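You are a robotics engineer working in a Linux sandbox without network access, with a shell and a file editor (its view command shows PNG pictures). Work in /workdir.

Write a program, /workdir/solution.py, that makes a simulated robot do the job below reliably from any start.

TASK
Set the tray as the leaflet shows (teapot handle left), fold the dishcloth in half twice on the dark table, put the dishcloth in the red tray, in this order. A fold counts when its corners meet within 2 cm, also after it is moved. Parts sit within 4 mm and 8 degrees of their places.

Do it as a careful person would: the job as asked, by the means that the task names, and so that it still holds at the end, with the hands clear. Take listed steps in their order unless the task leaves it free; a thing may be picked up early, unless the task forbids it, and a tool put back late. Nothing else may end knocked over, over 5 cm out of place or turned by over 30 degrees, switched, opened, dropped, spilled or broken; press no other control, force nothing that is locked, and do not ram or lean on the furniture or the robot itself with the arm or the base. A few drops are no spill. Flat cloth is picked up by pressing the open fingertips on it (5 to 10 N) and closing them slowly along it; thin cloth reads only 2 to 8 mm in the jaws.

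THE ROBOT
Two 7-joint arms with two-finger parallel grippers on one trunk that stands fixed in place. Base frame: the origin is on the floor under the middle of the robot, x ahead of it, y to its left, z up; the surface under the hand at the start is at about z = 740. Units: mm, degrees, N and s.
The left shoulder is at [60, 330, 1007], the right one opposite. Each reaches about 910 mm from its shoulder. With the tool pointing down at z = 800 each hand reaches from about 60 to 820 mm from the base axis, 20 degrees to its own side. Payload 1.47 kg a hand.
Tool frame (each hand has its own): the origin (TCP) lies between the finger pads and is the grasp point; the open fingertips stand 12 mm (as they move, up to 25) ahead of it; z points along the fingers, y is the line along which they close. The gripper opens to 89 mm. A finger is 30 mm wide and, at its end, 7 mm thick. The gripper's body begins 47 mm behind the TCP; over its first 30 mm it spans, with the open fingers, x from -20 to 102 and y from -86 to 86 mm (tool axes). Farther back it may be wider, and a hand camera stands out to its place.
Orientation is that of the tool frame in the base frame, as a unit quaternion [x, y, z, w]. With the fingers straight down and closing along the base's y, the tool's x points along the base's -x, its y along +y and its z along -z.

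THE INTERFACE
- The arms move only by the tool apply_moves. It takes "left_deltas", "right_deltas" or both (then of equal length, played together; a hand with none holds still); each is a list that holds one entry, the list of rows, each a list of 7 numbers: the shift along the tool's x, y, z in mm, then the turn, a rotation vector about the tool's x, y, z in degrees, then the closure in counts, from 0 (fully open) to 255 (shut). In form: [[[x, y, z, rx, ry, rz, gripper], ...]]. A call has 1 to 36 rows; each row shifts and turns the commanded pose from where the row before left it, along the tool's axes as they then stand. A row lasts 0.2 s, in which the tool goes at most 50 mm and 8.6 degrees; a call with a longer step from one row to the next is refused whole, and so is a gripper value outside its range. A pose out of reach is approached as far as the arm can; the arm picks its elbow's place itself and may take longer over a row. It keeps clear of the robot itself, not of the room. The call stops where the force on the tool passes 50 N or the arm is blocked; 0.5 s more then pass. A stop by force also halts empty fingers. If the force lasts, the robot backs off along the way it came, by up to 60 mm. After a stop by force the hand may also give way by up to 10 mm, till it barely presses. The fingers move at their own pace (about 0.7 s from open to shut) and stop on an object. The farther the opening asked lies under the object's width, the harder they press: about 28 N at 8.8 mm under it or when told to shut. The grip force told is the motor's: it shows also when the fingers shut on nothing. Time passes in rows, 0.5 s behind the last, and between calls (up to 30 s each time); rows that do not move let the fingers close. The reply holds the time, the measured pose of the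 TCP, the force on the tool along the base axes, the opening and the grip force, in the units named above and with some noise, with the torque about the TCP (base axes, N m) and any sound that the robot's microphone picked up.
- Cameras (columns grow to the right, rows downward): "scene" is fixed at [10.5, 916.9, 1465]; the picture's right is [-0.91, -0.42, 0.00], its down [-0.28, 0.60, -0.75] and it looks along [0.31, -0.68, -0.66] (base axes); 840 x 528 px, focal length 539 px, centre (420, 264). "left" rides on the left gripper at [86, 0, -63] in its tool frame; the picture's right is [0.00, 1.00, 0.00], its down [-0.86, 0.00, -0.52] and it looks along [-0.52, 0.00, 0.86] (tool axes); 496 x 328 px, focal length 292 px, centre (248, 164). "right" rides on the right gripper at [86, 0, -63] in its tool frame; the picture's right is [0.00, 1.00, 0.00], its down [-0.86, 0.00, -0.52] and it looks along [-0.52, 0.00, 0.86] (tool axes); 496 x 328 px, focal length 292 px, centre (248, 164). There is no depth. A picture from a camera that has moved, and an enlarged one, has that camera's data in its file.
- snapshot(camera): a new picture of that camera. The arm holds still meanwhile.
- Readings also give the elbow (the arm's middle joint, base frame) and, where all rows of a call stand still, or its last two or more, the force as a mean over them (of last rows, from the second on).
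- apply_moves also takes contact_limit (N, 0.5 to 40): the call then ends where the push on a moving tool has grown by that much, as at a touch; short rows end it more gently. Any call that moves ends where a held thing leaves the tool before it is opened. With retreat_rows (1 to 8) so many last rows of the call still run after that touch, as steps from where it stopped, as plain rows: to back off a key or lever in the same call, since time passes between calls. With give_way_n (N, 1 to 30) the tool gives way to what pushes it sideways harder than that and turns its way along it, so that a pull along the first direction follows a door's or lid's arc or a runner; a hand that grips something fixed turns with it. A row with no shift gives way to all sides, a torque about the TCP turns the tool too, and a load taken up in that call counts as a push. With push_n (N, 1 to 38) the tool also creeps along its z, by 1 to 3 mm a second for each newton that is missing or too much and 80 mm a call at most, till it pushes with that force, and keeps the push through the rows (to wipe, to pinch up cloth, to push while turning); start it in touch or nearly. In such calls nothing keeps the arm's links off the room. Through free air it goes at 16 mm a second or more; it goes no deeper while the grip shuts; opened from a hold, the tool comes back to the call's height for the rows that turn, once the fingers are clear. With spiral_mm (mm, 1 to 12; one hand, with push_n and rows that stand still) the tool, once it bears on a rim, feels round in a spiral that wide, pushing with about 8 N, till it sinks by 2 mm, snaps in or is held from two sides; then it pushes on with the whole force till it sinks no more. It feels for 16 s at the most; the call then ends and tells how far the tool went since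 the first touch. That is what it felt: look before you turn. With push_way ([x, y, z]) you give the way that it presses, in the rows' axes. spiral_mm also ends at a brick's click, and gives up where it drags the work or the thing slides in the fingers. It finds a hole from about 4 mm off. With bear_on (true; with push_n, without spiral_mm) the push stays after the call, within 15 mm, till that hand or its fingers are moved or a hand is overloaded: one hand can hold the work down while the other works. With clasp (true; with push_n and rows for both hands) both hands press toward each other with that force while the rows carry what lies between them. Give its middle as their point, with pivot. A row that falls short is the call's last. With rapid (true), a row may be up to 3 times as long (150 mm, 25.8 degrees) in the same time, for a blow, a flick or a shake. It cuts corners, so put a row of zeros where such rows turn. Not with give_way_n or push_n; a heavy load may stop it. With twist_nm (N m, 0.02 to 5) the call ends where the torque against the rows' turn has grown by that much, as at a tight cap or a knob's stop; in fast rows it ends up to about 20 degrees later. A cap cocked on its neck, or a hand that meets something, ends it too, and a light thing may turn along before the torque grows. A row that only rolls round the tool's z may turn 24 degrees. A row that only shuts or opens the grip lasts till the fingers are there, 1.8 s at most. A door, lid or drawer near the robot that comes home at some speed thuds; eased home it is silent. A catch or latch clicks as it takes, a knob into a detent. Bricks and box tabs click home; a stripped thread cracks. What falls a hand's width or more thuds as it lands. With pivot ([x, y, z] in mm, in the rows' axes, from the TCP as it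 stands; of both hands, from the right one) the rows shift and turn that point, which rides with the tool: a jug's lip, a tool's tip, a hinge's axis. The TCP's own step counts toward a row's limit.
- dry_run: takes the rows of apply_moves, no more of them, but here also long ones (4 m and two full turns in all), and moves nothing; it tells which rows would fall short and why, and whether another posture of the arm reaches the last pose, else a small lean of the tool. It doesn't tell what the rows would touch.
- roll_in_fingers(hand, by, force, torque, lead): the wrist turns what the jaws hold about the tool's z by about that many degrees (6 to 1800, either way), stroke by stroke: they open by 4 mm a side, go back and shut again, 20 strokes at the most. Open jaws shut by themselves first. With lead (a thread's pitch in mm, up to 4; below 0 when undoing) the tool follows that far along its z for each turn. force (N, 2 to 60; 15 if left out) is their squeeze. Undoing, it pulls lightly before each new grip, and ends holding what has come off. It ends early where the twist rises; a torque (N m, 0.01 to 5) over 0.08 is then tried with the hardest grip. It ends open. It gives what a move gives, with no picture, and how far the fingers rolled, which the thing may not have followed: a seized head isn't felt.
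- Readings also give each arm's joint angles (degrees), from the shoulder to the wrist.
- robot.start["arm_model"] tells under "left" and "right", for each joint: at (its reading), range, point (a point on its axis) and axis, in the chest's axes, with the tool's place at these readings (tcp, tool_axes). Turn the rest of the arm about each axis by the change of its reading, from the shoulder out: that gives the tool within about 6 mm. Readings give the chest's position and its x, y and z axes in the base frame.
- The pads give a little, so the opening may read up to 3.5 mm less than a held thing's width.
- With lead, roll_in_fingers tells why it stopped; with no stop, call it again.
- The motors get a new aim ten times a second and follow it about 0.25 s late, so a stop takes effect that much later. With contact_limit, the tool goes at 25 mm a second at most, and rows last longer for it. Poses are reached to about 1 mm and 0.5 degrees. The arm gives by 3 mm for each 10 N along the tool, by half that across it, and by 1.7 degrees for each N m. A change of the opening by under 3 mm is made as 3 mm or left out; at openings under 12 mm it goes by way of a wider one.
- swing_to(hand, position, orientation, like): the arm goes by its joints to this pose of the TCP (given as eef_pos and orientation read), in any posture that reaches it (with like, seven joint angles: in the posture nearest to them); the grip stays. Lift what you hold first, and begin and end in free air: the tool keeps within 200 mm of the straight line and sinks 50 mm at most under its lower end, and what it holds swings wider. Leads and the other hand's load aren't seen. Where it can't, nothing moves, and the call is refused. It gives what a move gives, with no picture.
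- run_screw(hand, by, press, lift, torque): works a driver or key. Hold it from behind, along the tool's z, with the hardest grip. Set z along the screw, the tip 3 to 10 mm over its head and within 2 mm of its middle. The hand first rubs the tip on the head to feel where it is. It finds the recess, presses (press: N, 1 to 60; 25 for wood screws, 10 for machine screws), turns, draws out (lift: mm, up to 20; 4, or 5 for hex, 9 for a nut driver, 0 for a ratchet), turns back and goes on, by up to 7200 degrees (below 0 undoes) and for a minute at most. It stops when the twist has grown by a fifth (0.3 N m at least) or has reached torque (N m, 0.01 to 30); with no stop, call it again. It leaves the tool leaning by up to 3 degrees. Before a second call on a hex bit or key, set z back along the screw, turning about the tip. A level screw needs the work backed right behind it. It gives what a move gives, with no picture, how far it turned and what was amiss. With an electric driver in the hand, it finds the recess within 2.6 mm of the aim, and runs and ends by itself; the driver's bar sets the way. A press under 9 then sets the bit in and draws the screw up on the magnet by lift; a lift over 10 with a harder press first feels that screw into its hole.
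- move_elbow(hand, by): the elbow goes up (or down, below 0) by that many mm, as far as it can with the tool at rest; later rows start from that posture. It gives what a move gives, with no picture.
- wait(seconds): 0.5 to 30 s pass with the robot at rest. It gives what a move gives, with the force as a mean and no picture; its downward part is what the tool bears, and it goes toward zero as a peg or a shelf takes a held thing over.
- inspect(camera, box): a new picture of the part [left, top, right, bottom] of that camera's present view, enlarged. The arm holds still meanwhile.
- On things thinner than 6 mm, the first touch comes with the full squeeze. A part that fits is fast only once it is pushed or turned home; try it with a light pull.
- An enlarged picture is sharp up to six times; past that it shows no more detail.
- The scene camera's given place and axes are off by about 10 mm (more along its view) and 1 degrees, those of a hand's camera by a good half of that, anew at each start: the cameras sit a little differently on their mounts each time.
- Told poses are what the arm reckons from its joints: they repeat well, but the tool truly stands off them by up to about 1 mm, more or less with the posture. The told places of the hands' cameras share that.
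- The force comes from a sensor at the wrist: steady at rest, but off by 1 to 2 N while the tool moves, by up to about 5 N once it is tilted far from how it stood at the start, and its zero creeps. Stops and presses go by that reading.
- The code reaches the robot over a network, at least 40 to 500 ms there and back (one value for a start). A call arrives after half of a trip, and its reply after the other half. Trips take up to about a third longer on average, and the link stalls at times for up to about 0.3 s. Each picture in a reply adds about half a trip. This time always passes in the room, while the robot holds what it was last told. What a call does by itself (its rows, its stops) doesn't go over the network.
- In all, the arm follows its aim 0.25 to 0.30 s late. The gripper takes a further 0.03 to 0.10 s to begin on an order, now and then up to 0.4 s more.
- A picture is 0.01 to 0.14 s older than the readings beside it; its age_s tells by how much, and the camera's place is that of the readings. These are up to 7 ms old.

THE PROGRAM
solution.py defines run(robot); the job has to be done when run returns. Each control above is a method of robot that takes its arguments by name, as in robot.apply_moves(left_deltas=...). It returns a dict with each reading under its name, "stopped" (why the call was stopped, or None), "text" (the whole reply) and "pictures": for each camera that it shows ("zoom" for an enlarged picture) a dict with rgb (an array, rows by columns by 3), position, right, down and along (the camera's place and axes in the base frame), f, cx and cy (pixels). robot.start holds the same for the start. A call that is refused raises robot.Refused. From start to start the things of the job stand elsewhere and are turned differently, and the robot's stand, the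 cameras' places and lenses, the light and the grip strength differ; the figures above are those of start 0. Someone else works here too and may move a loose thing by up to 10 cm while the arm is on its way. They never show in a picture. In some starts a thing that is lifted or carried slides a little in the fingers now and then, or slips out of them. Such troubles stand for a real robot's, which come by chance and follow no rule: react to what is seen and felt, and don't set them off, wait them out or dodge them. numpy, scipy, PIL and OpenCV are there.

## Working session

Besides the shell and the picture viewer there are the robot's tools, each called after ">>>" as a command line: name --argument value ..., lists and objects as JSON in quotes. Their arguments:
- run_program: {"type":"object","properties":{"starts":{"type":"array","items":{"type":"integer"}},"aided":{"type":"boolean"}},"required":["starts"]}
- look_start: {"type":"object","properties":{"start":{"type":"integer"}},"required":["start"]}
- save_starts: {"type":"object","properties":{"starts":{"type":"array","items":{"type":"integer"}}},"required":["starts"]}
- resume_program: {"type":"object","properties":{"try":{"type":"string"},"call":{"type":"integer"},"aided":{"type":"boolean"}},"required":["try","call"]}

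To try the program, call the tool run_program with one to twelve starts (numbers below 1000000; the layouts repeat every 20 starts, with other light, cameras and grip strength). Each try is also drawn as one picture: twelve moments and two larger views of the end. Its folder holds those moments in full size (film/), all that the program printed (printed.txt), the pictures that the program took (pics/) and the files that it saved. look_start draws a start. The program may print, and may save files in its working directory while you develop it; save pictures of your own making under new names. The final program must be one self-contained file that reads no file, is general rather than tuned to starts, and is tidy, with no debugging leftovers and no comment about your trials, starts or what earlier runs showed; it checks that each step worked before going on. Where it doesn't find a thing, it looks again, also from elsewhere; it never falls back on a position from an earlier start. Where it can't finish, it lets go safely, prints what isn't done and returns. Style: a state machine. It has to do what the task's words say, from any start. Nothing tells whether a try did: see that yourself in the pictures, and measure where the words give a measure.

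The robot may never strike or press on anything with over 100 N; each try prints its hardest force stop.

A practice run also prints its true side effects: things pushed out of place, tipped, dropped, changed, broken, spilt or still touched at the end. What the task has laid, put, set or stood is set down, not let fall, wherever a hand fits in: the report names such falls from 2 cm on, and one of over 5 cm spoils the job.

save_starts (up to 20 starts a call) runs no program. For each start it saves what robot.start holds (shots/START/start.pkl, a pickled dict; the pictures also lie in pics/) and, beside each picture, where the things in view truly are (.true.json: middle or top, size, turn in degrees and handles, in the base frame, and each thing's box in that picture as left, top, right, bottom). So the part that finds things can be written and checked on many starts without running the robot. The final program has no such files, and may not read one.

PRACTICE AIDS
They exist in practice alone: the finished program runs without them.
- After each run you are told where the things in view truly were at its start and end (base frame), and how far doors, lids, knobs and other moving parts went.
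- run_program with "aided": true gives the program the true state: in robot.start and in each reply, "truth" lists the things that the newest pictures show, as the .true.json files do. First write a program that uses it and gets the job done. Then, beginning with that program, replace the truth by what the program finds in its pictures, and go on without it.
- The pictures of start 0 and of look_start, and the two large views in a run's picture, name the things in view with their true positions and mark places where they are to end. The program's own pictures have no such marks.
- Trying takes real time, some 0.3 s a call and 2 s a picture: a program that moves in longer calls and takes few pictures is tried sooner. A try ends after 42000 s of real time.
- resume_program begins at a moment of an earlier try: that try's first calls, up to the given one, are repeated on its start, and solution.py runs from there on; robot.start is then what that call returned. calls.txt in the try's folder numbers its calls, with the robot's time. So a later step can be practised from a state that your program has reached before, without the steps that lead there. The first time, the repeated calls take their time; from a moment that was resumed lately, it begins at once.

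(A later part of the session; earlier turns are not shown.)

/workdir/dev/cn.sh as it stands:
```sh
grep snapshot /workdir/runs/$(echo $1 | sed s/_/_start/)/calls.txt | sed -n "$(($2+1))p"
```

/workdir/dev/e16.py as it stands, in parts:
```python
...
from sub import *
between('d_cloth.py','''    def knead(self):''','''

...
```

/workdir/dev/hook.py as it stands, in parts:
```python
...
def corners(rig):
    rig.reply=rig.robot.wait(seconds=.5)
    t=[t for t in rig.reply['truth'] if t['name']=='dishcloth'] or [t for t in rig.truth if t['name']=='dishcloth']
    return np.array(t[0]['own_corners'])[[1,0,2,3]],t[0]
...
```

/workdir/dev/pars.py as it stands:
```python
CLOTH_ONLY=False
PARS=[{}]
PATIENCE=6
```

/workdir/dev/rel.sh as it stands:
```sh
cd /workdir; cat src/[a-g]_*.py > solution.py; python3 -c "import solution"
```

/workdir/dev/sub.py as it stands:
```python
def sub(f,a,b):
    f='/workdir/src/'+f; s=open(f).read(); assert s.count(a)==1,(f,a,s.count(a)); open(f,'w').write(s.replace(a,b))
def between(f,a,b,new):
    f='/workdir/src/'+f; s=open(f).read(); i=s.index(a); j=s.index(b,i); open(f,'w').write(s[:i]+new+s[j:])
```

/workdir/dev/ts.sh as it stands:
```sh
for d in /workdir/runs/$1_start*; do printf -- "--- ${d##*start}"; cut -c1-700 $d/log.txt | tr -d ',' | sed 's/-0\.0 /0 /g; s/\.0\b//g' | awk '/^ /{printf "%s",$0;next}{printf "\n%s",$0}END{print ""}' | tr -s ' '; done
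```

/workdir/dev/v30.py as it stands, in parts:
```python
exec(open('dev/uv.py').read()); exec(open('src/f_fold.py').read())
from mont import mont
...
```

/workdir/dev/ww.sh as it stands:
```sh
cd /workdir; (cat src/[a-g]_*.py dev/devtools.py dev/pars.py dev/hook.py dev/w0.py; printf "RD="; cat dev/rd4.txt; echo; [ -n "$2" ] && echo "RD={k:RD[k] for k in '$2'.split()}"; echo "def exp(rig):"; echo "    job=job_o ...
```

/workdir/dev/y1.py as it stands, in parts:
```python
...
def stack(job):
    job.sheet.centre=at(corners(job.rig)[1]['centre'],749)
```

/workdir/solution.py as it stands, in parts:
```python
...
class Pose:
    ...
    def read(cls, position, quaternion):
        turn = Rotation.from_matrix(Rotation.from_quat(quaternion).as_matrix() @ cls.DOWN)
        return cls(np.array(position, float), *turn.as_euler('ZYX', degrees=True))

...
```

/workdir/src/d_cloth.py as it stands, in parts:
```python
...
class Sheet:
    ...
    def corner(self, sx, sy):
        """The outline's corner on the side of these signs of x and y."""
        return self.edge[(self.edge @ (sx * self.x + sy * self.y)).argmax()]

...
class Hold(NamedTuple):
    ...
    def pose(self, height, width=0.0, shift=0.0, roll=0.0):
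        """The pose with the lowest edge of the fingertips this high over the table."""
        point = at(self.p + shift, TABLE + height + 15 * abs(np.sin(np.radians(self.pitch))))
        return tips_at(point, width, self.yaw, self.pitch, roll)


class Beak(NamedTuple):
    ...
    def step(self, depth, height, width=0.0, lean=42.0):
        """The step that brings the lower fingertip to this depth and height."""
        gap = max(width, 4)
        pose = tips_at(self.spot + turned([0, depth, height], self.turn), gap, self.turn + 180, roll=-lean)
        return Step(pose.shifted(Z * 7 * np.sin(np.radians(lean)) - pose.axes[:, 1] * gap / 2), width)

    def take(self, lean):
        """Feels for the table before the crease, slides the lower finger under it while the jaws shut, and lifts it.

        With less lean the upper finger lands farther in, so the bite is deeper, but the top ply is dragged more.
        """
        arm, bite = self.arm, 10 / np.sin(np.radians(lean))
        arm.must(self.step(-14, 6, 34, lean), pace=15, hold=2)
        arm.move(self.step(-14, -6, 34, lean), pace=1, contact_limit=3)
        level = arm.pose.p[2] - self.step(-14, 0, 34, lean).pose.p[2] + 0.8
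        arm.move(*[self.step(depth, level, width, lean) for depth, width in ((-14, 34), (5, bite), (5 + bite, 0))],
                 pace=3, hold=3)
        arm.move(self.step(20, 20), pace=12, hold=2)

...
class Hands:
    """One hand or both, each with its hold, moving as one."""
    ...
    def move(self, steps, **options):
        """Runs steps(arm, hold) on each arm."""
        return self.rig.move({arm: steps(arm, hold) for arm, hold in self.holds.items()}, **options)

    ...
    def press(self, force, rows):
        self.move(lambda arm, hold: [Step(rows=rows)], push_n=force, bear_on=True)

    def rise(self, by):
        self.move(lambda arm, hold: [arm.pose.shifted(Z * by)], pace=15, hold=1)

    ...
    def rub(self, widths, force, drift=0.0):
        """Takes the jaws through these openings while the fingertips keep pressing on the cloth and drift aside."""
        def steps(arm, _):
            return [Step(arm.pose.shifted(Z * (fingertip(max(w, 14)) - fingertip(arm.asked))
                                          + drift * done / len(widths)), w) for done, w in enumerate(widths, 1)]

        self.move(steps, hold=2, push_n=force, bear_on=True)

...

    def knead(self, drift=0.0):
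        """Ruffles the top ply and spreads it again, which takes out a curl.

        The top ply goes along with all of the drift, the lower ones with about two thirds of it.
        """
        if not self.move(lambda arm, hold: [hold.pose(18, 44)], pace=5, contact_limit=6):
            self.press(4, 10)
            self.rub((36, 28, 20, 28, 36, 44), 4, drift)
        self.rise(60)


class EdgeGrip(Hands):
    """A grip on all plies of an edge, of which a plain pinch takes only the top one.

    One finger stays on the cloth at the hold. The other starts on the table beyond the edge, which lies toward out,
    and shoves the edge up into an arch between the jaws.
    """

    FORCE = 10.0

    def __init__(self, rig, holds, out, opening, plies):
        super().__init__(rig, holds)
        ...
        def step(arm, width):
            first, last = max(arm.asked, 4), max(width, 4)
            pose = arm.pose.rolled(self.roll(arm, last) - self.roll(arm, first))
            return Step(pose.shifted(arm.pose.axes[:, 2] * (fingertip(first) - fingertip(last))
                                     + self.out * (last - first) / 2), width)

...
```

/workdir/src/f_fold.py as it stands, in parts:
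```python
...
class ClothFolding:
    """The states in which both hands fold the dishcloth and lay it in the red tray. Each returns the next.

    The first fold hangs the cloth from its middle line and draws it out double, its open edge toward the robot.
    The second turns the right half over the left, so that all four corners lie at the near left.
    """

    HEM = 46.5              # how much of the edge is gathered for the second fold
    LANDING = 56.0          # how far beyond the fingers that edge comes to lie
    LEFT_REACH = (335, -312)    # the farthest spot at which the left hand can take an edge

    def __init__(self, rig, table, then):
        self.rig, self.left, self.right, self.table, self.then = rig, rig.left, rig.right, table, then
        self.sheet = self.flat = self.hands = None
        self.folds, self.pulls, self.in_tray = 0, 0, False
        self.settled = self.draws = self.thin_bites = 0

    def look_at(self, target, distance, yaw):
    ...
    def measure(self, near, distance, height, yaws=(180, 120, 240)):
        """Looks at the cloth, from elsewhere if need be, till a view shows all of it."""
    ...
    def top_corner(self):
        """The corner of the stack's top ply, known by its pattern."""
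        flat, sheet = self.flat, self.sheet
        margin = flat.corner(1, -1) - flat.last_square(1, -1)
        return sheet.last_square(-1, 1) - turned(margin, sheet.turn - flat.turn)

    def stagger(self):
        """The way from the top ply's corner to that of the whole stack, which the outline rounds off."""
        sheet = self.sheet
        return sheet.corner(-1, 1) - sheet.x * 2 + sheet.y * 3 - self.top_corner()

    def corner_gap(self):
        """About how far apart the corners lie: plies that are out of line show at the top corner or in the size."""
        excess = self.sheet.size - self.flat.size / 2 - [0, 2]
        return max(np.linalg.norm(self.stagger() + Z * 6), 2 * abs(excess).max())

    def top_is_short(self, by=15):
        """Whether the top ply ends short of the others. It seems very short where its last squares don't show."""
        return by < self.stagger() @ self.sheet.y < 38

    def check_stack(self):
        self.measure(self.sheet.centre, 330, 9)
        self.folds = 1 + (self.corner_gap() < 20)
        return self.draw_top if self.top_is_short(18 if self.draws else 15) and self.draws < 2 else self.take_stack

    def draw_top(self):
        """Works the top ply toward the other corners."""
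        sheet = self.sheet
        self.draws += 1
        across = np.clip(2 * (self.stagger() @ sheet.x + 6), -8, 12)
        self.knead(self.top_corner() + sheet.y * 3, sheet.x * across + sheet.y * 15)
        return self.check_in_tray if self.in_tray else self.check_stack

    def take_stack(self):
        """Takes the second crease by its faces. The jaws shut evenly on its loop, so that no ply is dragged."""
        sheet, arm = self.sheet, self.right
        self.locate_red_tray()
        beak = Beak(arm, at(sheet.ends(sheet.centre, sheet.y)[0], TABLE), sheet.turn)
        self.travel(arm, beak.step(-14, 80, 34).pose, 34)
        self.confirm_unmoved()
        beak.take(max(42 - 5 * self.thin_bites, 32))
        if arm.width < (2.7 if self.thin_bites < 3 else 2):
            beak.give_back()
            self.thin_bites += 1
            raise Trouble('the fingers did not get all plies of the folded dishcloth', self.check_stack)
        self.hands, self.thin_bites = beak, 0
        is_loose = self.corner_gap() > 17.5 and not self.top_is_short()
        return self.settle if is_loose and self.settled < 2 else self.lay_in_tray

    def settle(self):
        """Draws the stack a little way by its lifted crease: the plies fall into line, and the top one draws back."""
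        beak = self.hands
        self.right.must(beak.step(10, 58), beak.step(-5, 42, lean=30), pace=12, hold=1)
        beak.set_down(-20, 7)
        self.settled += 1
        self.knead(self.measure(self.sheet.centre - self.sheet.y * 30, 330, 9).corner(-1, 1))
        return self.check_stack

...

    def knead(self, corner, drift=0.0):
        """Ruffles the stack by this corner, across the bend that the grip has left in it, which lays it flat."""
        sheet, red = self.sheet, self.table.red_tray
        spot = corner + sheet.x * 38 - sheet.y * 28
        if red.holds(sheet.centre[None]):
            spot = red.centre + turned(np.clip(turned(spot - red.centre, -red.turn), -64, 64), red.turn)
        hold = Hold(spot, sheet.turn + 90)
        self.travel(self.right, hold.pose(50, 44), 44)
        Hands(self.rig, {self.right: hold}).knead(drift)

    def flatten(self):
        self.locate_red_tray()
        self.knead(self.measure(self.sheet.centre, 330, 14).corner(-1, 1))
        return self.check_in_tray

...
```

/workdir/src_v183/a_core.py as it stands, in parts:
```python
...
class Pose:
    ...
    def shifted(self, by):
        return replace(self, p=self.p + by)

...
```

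View /workdir/dev/a.png

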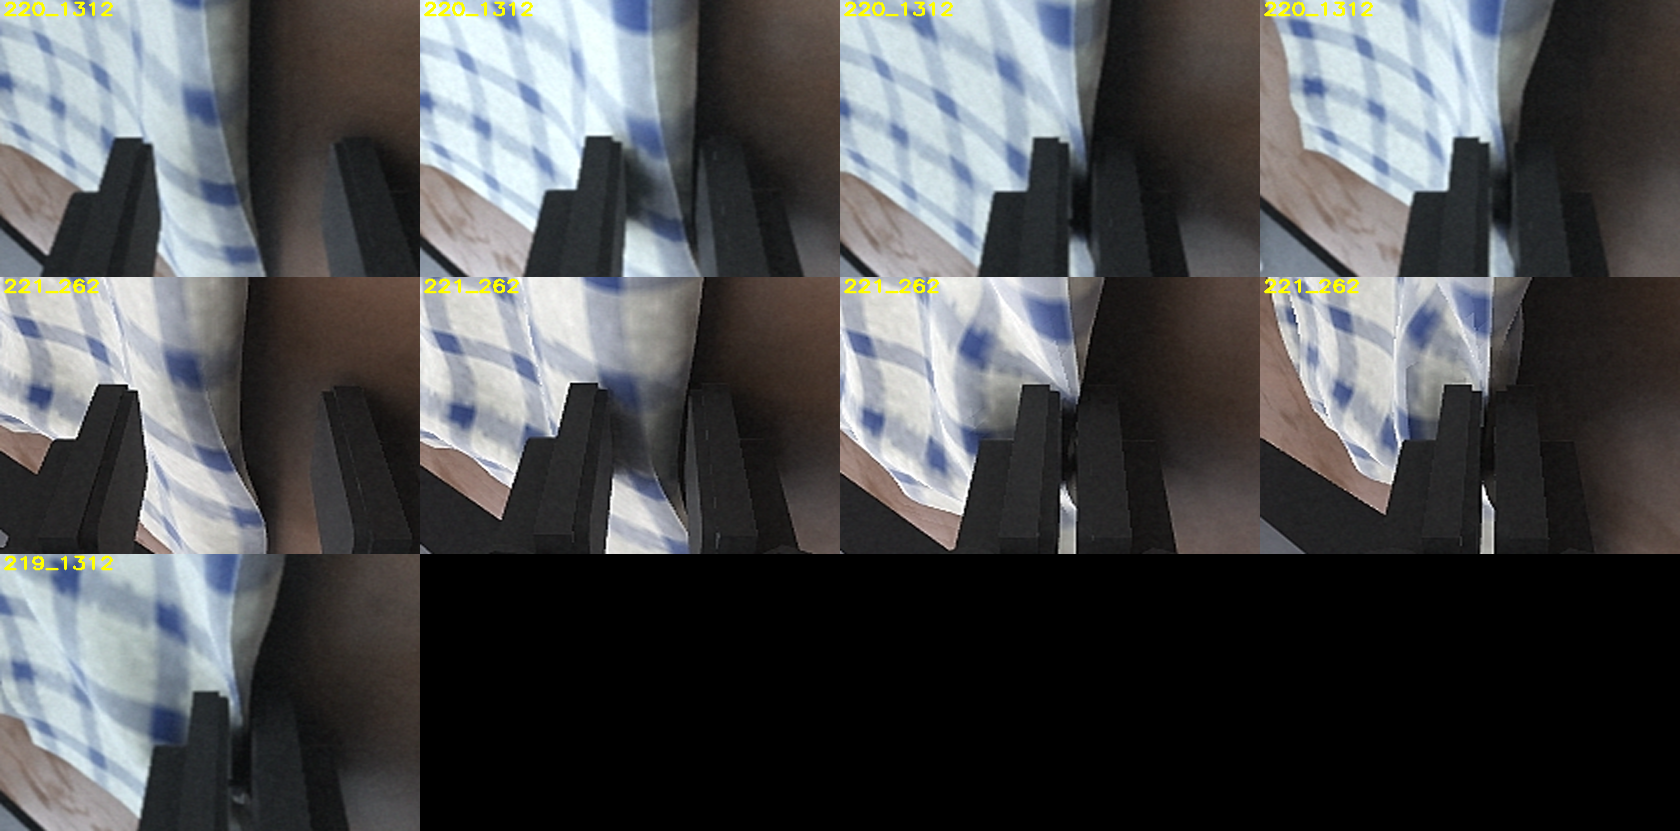

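```bash
cd /workdir && grep -n "class Step" -A12 src/a_core.py; grep -n "def rows" -B2 -A32 src/a_core.py; grep -n "def move" -A26 src/a_core.py | sed -n 28,70p; grep -n "def fingertip" -A16 src/a_core.py
```

```text
136:class Step(NamedTuple):
137-    """One leg of a move: the pose and the opening to reach (None keeps them), in so many rows at least."""
138-    pose: Pose = None
139-    width: float = None
140-    rows: int = 1
141-
142-
143-class Arm:
144-    """One arm: its readings, its reach and the correction of its camera's mount."""
145-
146-    def __init__(self, rig, name, shoulder, rest, rest_joints):
147-        self.rig, self.name = rig, name
148-        self.shoulder, self.rest, self.rest_joints = np.array(shoulder, float), rest, rest_joints
--
235:    def move(self, paths, pace=45.0, hold=0, **options):
236-        """Runs the arms' steps side by side, pace mm a row. Returns why the move stopped, if it did."""
237-        paths = {arm: [s if isinstance(s, Step) else Step(s) for s in steps] for arm, steps in paths.items()}
238-        poses = {arm: arm.pose for arm in paths}
239-        rows = {arm: [] for arm in paths}
240-        for steps in zip(*paths.values()):
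241-            count = max(self._rows_needed(arm, poses[arm], step, pace) for arm, step in zip(paths, steps))
242-            for arm, step in zip(paths, steps):
243-                rows[arm] += self._rows(arm, poses[arm], step, count)
244-                poses[arm] = step.pose or poses[arm]
245-                arm.asked = arm.asked if step.width is None else step.width
246-        for arm in paths:
247-            rows[arm] += self._rows(arm, poses[arm], Step(), hold)
248-        for first in range(0, len(rows[arm]), 36):
249-            self.reply = self.robot.apply_moves(
250-                **{f'{arm.name}_deltas': [rows[arm][first:first + 36]] for arm in paths}, **options)
251-            if self.reply['stopped']:
252-                return self.reply['stopped']
253-        if 'push_n' not in options and any(np.linalg.norm(arm.pose.p - poses[arm].p) > 12 for arm in paths):
254-            return 'the move fell short'
255-        return None
256-
257-    def must(self, paths, **options):
258-        """A move that has to run to its end."""
259-        stop = self.move(paths, **options)
260-        if stop:
261-            raise Trouble(f'a move did not get through ({stop})')
103:def fingertip(width):
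104-    """How far the fingertips stand ahead of the TCP at this opening."""
105-    return float(np.interp(width, [0, 8, 19, 37, 54, 72, 89], [24.8, 25.5, 25.7, 24.8, 22.7, 18.7, 12.7]))
106-
107-
108-def tips_at(point, width, yaw, pitch=0.0, roll=0.0):
109-    """The pose that brings the middle of the fingertips to this point."""
110-    pose = Pose(np.asarray(point, float), yaw, pitch, roll)
111-    return pose.shifted(-pose.axes[:, 2] * fingertip(width))
112-
113-
114-def camera_at(target, distance, yaw, pitch, roll=0.0):
115-    """The pose from which the hand camera looks at the target."""
116-    pose = Pose(np.asarray(target, float), yaw, pitch, roll)
117-    return pose.shifted(-pose.axes @ (CAMERA_PLACE + CAMERA_AIM * distance))
118-
119-
```

```bash
cd /workdir && sed -n 262,296p src/a_core.py; grep -n "def counts" -A4 src/a_core.py
```

```text
    @staticmethod
    def _rows_needed(arm, start, step, pace):
        end = arm.between(start, step.pose or start, 1)
        turn = np.hypot(end.yaw - start.yaw, abs(end.pitch - start.pitch) + abs(end.roll - start.roll))
        return int(max(step.rows, np.ceil(np.linalg.norm(end.p - start.p) / pace), np.ceil(turn / 8)))

    @staticmethod
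    def _rows(arm, start, step, count):
        rows, last = [], start
        for k in range(1, count + 1):
            pose = arm.between(start, step.pose or start, k / count)
            width = arm.asked if step.width is None else arm.asked + (step.width - arm.asked) * k / count
            turn = Rotation.from_matrix(last.axes.T @ pose.axes).as_rotvec(degrees=True)
            closure = float(np.clip((OPEN - width) * 255 / OPEN, 0, 255))
            rows.append([*((pose.p - last.p) @ last.axes).tolist(), *turn.tolist(), closure])
            last = pose
        return rows


# ---------------------------------------------------------------- pictures

class View:
    """A picture of a hand camera, with the means to measure in it."""

    def __init__(self, picture, arm):
        self.arm, self.pose, self.width = arm, arm.pose, arm.width
        self.rgb = np.asarray(picture['rgb'], np.float32)
        self.told_place = np.array(picture['position'], float)
        self.told_axes = np.array([picture['right'], picture['down'], picture['along']], float)
        self.f, self.centre = picture['f'], np.array([picture['cx'] - 0.5, picture['cy'] - 0.5])
        self.clear = np.ones(self.rgb.shape[:2], np.uint8)
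        for side in (1, -1):
            finger = self.project(self.pose.to_base(finger_points(self.width) * [1, side, 1]))
            cv2.fillConvexPoly(self.clear, cv2.convexHull(finger.astype(np.int32)), 0)
```

```bash
cd /workdir && python3 - <<'E'
import sys; sys.path.insert(0,'dev')
from sub import *
between('d_cloth.py',"    def knead(self, drift=0.0):","\n\nclass EdgeGrip",'''    def alight(self):
        """Sets the open fingertips lightly on the stack. False where they meet something else above it."""
        if self.move(lambda arm, hold: [hold.pose(18, 44)], pace=5, contact_limit=6):
            return False
        self.press(4, 10)
        return True

    def knead(self, drift=0.0):
        """Ruffles the top ply and spreads it again, which takes out a curl.

        The top ply goes along with all of the drift, the lower ones with about two thirds of it.
        """
        if self.alight():
            self.rub((36, 28, 20, 28, 36, 44), 4, drift)
        self.rise(60)

    def pluck(self, draw):
        """Pinches the top ply, draws it aside and spreads it again. The next ply may come along and get a pleat."""
        if self.alight():
            self.rub((36, 29, 21, 14, 0), 4)
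            self.move(lambda arm, hold: [arm.pose.shifted(by) for by in (Z * 10, Z * 10 + draw, Z * 2 + draw)],
                      pace=4, hold=1)
            self.press(4, 5)
            self.rub((14, 21, 29, 36, 44), 4)
        self.rise(60)
''')
sub('d_cloth.py','''        arm.move(*[self.step(depth, level, width, lean) for depth, width in ((-14, 34), (5, bite), (5 + bite, 0))],
                 pace=3, hold=3)
''','''        arm.move(self.step(-14, level, 34, lean), self.step(6, level, bite, lean), pace=3, hold=1)
        arm.move(self.step(6 + bite, level, 0, lean), pace=3, hold=3)
''')
f='f_fold.py'
between(f,"    def top_is_short(","    def take_stack(",'''    def top_is_short(self, by=15):
        """Whether the top ply ends short of the others. It seems very short where its last squares don't show."""
        return by < self.stagger() @ self.sheet.y < 38

    def needs_draw(self, by):
        """A top ply that is only a little short gets one draw, as more would drive the next ply too far."""
        return self.draws < 2 and self.top_is_short(self.VERY_SHORT if self.draws else by)

    def check_stack(self):
        self.measure(self.sheet.centre, 330, 9)
        self.folds = 1 + (self.corner_gap() < 20)
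        return self.draw_top if self.needs_draw(15) else self.take_stack

    def draw_top(self):
        """Draws the top ply toward the other corners."""
        sheet = self.sheet
        self.draws += 1
        across, along = np.clip(self.stagger() @ sheet.x + 5, -8, 8), self.stagger() @ sheet.y
        hand = self.hand_over(self.top_corner() + sheet.y * 3)
        if along > self.VERY_SHORT:
            hand.pluck(sheet.x * across + sheet.y * min(along - 10, 22))
        else:
            hand.knead(sheet.x * across + sheet.y * 14)
        return self.check_in_tray if self.in_tray else self.check_stack

''')
sub(f,"self.knead(self.measure(self.sheet.centre - self.sheet.y * 30, 330, 9).corner(-1, 1))","self.hand_over(self.measure(self.sheet.centre - self.sheet.y * 30, 330, 9).corner(-1, 1)).knead()")
sub(f,"self.knead(self.measure(self.sheet.centre, 330, 14).corner(-1, 1))","self.hand_over(self.measure(self.sheet.centre, 330, 14).corner(-1, 1)).knead()")
sub(f,'''    def knead(self, corner, drift=0.0):
        """Ruffles the stack by this corner, across the bend that the grip has left in it, which lays it flat."""''','''    def hand_over(self, corner):
        """Brings the right hand over the stack by this corner, its jaws across the bend that the grip left there."""''')
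sub(f,"        Hands(self.rig, {self.right: hold}).knead(drift)","        return Hands(self.rig, {self.right: hold})")
sub(f,"    LEFT_REACH = (335","    VERY_SHORT = 23.0       # a top ply that ends shorter than this can't be kneaded into line\n    LEFT_REACH = (335")
E
sh dev/cn.sh 218_1312 105; sh dev/cn.sh 218_1312 106;  sed -n '335,350p' runs/218_start1312/calls.txt | tr '\n' ';'; sh dev/ww.sh "go(job.check_in_tray)" "184_1312"
```

```text
344 638.2 s snapshot
352 656.1 s snapshot
335 617.7 s snapshot;336 621.6 s apply_moves;337 623.7 s apply_moves;338 626.4 s apply_moves;339 629.3 s apply_moves;340 631.0 s apply_moves;341 634.8 s apply_moves;342 634.9 s snapshot;343 638.1 s apply_moves;344 638.2 s snapshot;345 639.6 s wait;346 643.3 s apply_moves;347 645.4 s apply_moves;348 648.1 s apply_moves;349 650.4 s apply_moves;350 652.2 s apply_moves;
```

>>> resume_program --try "218_start1312" --call 344 --aided true

```text
start 1312: the program ran to its end; ended at 682 s after 21 calls; force stops 0; side effects: none; picture: runs/222_start1312/film.png
truly, at the start (base frame, mm): clay teapot middle [309.0, 373.0, 772.0], turned -1.0 degrees; tea strainer middle [246.0, 188.0, 758.0], turned 69.0 degrees; teapot lid middle [267.0, 101.0, 756.0], turned 89.0 degrees; green tea caddy middle [342.0, 191.0, 775.0], turned 100.0 degrees; caddy lid middle [350.0, 109.0, 750.0], turned 85.0 degrees; tasting cup middle [265.0, 505.0, 765.0], turned 41.0 degrees; tasting cup middle [435.0, 468.0, 765.0], turned 103.0 degrees; tasting cup middle [454.0, 573.0, 765.0], turned -117.0 degrees; tasting cup middle [639.0, 484.0, 765.0], turned 52.0 degrees; dishcloth middle [370.0, -80.0, 741.0], its own corners [[199.0, 68.0, 741.0], [191.0, -205.0, 741.0], [533.0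, -221.0, 741.0], [541.0, 53.0, 742.0]], 100% lying open; dark table top [530.0, 50.0, 740.0], turned -90.0 degrees; towel basket top [400.0, -350.0, 745.0], turned -90.0 degrees; bamboo tea tray middle [485.0, 275.0, 748.0], turned -90.0 degrees; tea tray leaflet middle [752.0, 202.0, 873.0], turned -87.0 degrees
truly, at the end (base frame, mm): clay teapot middle [531.0, 322.0, 780.0], turned -179.0 degrees; tea strainer middle [520.0, 296.0, 796.0], turned 105.0 degrees; teapot lid middle [521.0, 297.0, 823.0], turned 173.0 degrees; green tea caddy middle [526.0, 188.0, 783.0], turned 72.0 degrees; caddy lid middle [526.0, 188.0, 814.0], turned 77.0 degrees; tasting cup middle [433.0, 244.0, 773.0], turned -100.0 degrees; tasting cup middle [433.0, 180.0, 773.0], turned 62.0 degrees; tasting cup middle [434.0, 308.0, 773.0], turned -17.0 degrees; tasting cup middle [433.0, 371.0, 773.0], turned 52.0 degrees; dishcloth middle [407.0, -344.0, 749.0], its own corners [[327.0, -270.0, 748.0], [328.0, -275.0, 752.0], [334.0, -285.0, 754.0], [334.0, -277.0, 746.0]], 28% lying open; dark table top [530.0, 50.0, 740.0], turned -90.0 degrees; towel basket top [400.0, -350.0, 745.0], turned -90.0 degrees; red tray middle [400.0, -350.0, 755.0], turned -90.0 degrees; bamboo tea tray middle [485.0, 275.0, 748.0], turned -90.0 degrees; tea tray leaflet middle [752.0, 202.0, 873.0], turned -87.0 degrees
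```

```bash
cd /workdir && sh dev/ww.sh "go(job.check_stack)" "183_262 184_1300 184_1322 184_1325 184_1328 183_245 184_1312"
```

```text
(no output)
```

>>> resume_program --try "184_start1322" --call 320 --aided true

```text
start 1322: the program ran to its end; ended at 696 s after 42 calls; force stops 0; side effects: none; picture: runs/223_start1322/film.png
truly, at the start (base frame, mm): clay teapot middle [375.0, 211.0, 772.0], turned -2.0 degrees; tea strainer middle [344.0, 62.0, 758.0], turned 84.0 degrees; teapot lid middle [353.0, -33.0, 756.0], turned 116.0 degrees; green tea caddy middle [441.0, 55.0, 775.0], turned 96.0 degrees; caddy lid middle [507.0, -53.0, 750.0], turned 87.0 degrees; tasting cup middle [590.0, 319.0, 765.0], turned 133.0 degrees; tasting cup middle [591.0, 432.0, 765.0], turned -9.0 degrees; tasting cup middle [502.0, 367.0, 765.0], turned 27.0 degrees; tasting cup middle [339.0, 375.0, 765.0], turned -117.0 degrees; dishcloth middle [491.0, -248.0, 741.0], its own corners [[317.0, -104.0, 741.0], [314.0, -377.0, 741.0], [657.0, -386.0, 741.0], [660.0, -112.0, 742.0]], 100% lying open; dark table top [630.0, -100.0, 740.0], turned -90.0 degrees; towel basket top [500.0, -500.0, 745.0], turned -90.0 degrees; bamboo tea tray middle [585.0, 125.0, 748.0], turned -90.0 degrees; red tray middle [500.0, -500.0, 755.0], turned -90.0 degrees; tea tray leaflet middle [826.0, 163.0, 873.0], turned -94.0 degrees
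truly, at the end (base frame, mm): clay teapot middle [632.0, 172.0, 780.0], turned 180.0 degrees; teapot lid middle [621.0, 144.0, 823.0], turned -179.0 degrees; green tea caddy middle [626.0, 38.0, 783.0], turned 96.0 degrees; caddy lid middle [627.0, 38.0, 814.0], turned 138.0 degrees; tasting cup middle [534.0, 29.0, 773.0], turned 102.0 degrees; tasting cup middle [533.0, 158.0, 773.0], turned -69.0 degrees; tasting cup middle [533.0, 93.0, 773.0], turned -73.0 degrees; tasting cup middle [532.0, 221.0, 773.0], turned -37.0 degrees; dishcloth middle [499.0, -504.0, 749.0], its own corners [[413.0, -436.0, 748.0], [420.0, -434.0, 755.0], [422.0, -450.0, 751.0], [422.0, -441.0, 746.0]], 29% lying open; dark table top [630.0, -100.0, 740.0], turned -90.0 degrees; towel basket top [500.0, -500.0, 745.0], turned -90.0 degrees; red tray middle [500.0, -500.0, 755.0], turned -90.0 degrees; bamboo tea tray middle [585.0, 125.0, 748.0], turned -90.0 degrees
```

>>> resume_program --try "183_start262" --call 264 --aided true

```text
start 262: the program ran to its end; ended at 651 s after 42 calls; force stops 0; side effects: none; picture: runs/224_start262/film.png
truly, at the start (base frame, mm): clay teapot middle [375.0, 211.0, 772.0], turned -2.0 degrees; tea strainer middle [344.0, 62.0, 758.0], turned 84.0 degrees; teapot lid middle [353.0, -33.0, 756.0], turned 116.0 degrees; green tea caddy middle [441.0, 55.0, 775.0], turned 96.0 degrees; caddy lid middle [507.0, -53.0, 750.0], turned 87.0 degrees; tasting cup middle [590.0, 319.0, 765.0], turned 133.0 degrees; tasting cup middle [591.0, 432.0, 765.0], turned -9.0 degrees; tasting cup middle [502.0, 367.0, 765.0], turned 27.0 degrees; tasting cup middle [339.0, 375.0, 765.0], turned -117.0 degrees; dishcloth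 middle [491.0, -248.0, 741.0], its own corners [[317.0, -104.0, 741.0], [314.0, -377.0, 741.0], [657.0, -386.0, 741.0], [660.0, -112.0, 742.0]], 100% lying open; dark table top [630.0, -100.0, 740.0], turned -90.0 degrees; towel basket top [500.0, -500.0, 745.0], turned -90.0 degrees; bamboo tea tray middle [585.0, 125.0, 748.0], turned -90.0 degrees; tea tray leaflet middle [826.0, 163.0, 873.0], turned -94.0 degrees; red tray middle [500.0, -500.0, 755.0], turned -90.0 degrees
truly, at the end (base frame, mm): clay teapot middle [632.0, 171.0, 780.0], turned 179.0 degrees; teapot lid middle [620.0, 145.0, 823.0], turned -174.0 degrees; green tea caddy middle [626.0, 37.0, 783.0], turned 77.0 degrees; caddy lid middle [626.0, 37.0, 814.0], turned 138.0 degrees; tasting cup middle [533.0, 29.0, 773.0], turned 102.0 degrees; tasting cup middle [532.0, 157.0, 773.0], turned -70.0 degrees; tasting cup middle [533.0, 94.0, 773.0], turned -73.0 degrees; tasting cup middle [533.0, 220.0, 773.0], turned -37.0 degrees; dishcloth middle [506.0, -501.0, 751.0], its own corners [[432.0, -425.0, 748.0], [436.0, -437.0, 749.0], [438.0, -434.0, 751.0], [439.0, -428.0, 746.0]], 27% lying open; dark table top [630.0, -100.0, 740.0], turned -90.0 degrees; towel basket top [500.0, -500.0, 745.0], turned -90.0 degrees; red tray middle [500.0, -500.0, 755.0], turned -90.0 degrees; bamboo tea tray middle [585.0, 125.0, 748.0], turned -90.0 degrees
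```

>>> resume_program --try "184_start1312" --call 305 --aided true

```text
start 1312: the program ran to its end; ended at 671 s after 54 calls; force stops 0; side effects: none; picture: runs/225_start1312/film.png
truly, at the start (base frame, mm): clay teapot middle [309.0, 373.0, 772.0], turned -1.0 degrees; tea strainer middle [246.0, 188.0, 758.0], turned 69.0 degrees; teapot lid middle [267.0, 101.0, 756.0], turned 89.0 degrees; green tea caddy middle [342.0, 191.0, 775.0], turned 100.0 degrees; caddy lid middle [350.0, 109.0, 750.0], turned 85.0 degrees; tasting cup middle [265.0, 505.0, 765.0], turned 41.0 degrees; tasting cup middle [435.0, 468.0, 765.0], turned 103.0 degrees; tasting cup middle [454.0, 573.0, 765.0], turned -117.0 degrees; tasting cup middle [639.0, 484.0, 765.0], turned 52.0 degrees; dishcloth middle [370.0, -80.0, 741.0], its own corners [[199.0, 68.0, 741.0], [191.0, -205.0, 741.0], [533.0, -221.0, 741.0], [541.0, 53.0, 742.0]], 100% lying open; dark table top [530.0, 50.0, 740.0], turned -90.0 degrees; towel basket top [400.0, -350.0, 745.0], turned -90.0 degrees; bamboo tea tray middle [485.0, 275.0, 748.0], turned -90.0 degrees; tea tray leaflet middle [752.0, 202.0, 873.0], turned -87.0 degrees
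truly, at the end (base frame, mm): clay teapot middle [531.0, 322.0, 780.0], turned -179.0 degrees; tea strainer middle [520.0, 296.0, 796.0], turned 105.0 degrees; teapot lid middle [521.0, 297.0, 823.0], turned 173.0 degrees; green tea caddy middle [526.0, 188.0, 783.0], turned 72.0 degrees; caddy lid middle [526.0, 188.0, 814.0], turned 77.0 degrees; tasting cup middle [433.0, 244.0, 773.0], turned -100.0 degrees; tasting cup middle [433.0, 180.0, 773.0], turned 62.0 degrees; tasting cup middle [434.0, 308.0, 773.0], turned -17.0 degrees; tasting cup middle [433.0, 371.0, 773.0], turned 52.0 degrees; dishcloth middle [400.0, -347.0, 749.0], its own corners [[313.0, -280.0, 748.0], [314.0, -283.0, 752.0], [323.0, -293.0, 752.0], [322.0, -287.0, 746.0]], 27% lying open; dark table top [530.0, 50.0, 740.0], turned -90.0 degrees; towel basket top [400.0, -350.0, 745.0], turned -90.0 degrees; red tray middle [400.0, -350.0, 755.0], turned -90.0 degrees; bamboo tea tray middle [485.0, 275.0, 748.0], turned -90.0 degrees; tea tray leaflet middle [752.0, 202.0, 873.0], turned -87.0 degrees
```

```bash
cd /workdir && for r in 222 223 224 225; do sh dev/ts.sh $r; done
```

```text
--- 1312
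_TRAY 2 -4 4|-7 -39 6|8 -7 -2 max 40 39 sz 178 152 st 7 35 gap 35
_TRAY(3 2) 1 -5 4|7 -15 6|7 -7 -2 max 17 16 sz 172 143 st -8 14 gap 17
--- 1322
STACK 3 8 6|9 -9 3|11 -2 -2 max 18 18 sz 175 147 st -5 19 gap 20
STACK(2 10) 6 12 6|8 -6 5|10 -4 -2 max 18 18 sz 176 149 st -3 20 gap 20 bw 3.2 laid 8 3 8|9 -13 7|9 -5 -2
_TRAY(1 0) 7 2 7|9 -14 3|9 -5 -2 max 16 16 sz 173 143 st -8 14 gap 16
--- 262
STACK -3 -11 2|-2 -20 9|10 -7 -2 max 22 20 sz 175 144 st 2 17 gap 18
STACK(5 8) -4 -8 2|-1 -13 4|9 -7 -2 max 13 13 sz 179 147 st 2 14 gap 15 bw 2.7 laid 5 -13 2|6 -11 4|7 -3 -2
_TRAY(1 -1) 4 -12 1|6 -9 3|7 -3 -2 max 12 12 sz 176 137 st -3 10 gap 12
--- 1312
STACK 2 -4 8|8 -13 6|7 -6 -2 max 16 15 sz 173 141 st -7 15 gap 18
STACK(1 8) 1 -3 7|5 -13 7|7 -6 -2 max 15 13 sz 174 141 st -3 13 gap 14 bw 3.5 laid 3 -3 7|-2 -37 6|9 -6 -2
_TRAY(2 0) 4 -3 5|-5 -36 4|9 -6 -2 max 36 36 sz 177 151 st 4 31 gap 31
_TRAY(0 2) 1 -3 4|10 -13 4|9 -7 -2 max 16 16 sz 170 141 st -10 11 gap 15
```

```bash
cd /workdir && sh dev/rel.sh && md5sum solution.py && awk 'length>120' solution.py | wc -l && python3 - <<'E'
import ast,re
s=open('/workdir/solution.py').read(); t=ast.parse(s)
names=[n.name for n in ast.walk(t) if isinstance(n,(ast.FunctionDef,ast.ClassDef))]+[n.id for n in ast.walk(t) if isinstance(n,ast.Name) and isinstance(n.ctx,ast.Store)]
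print([n for n in set(names) if len(re.findall(r'\b'+n+r'\b',s))<2])
E
cp -r src src_v226
```

```text
1375534d9358e13eda4f17e8c5e4ba4b  solution.py
0
[]
```

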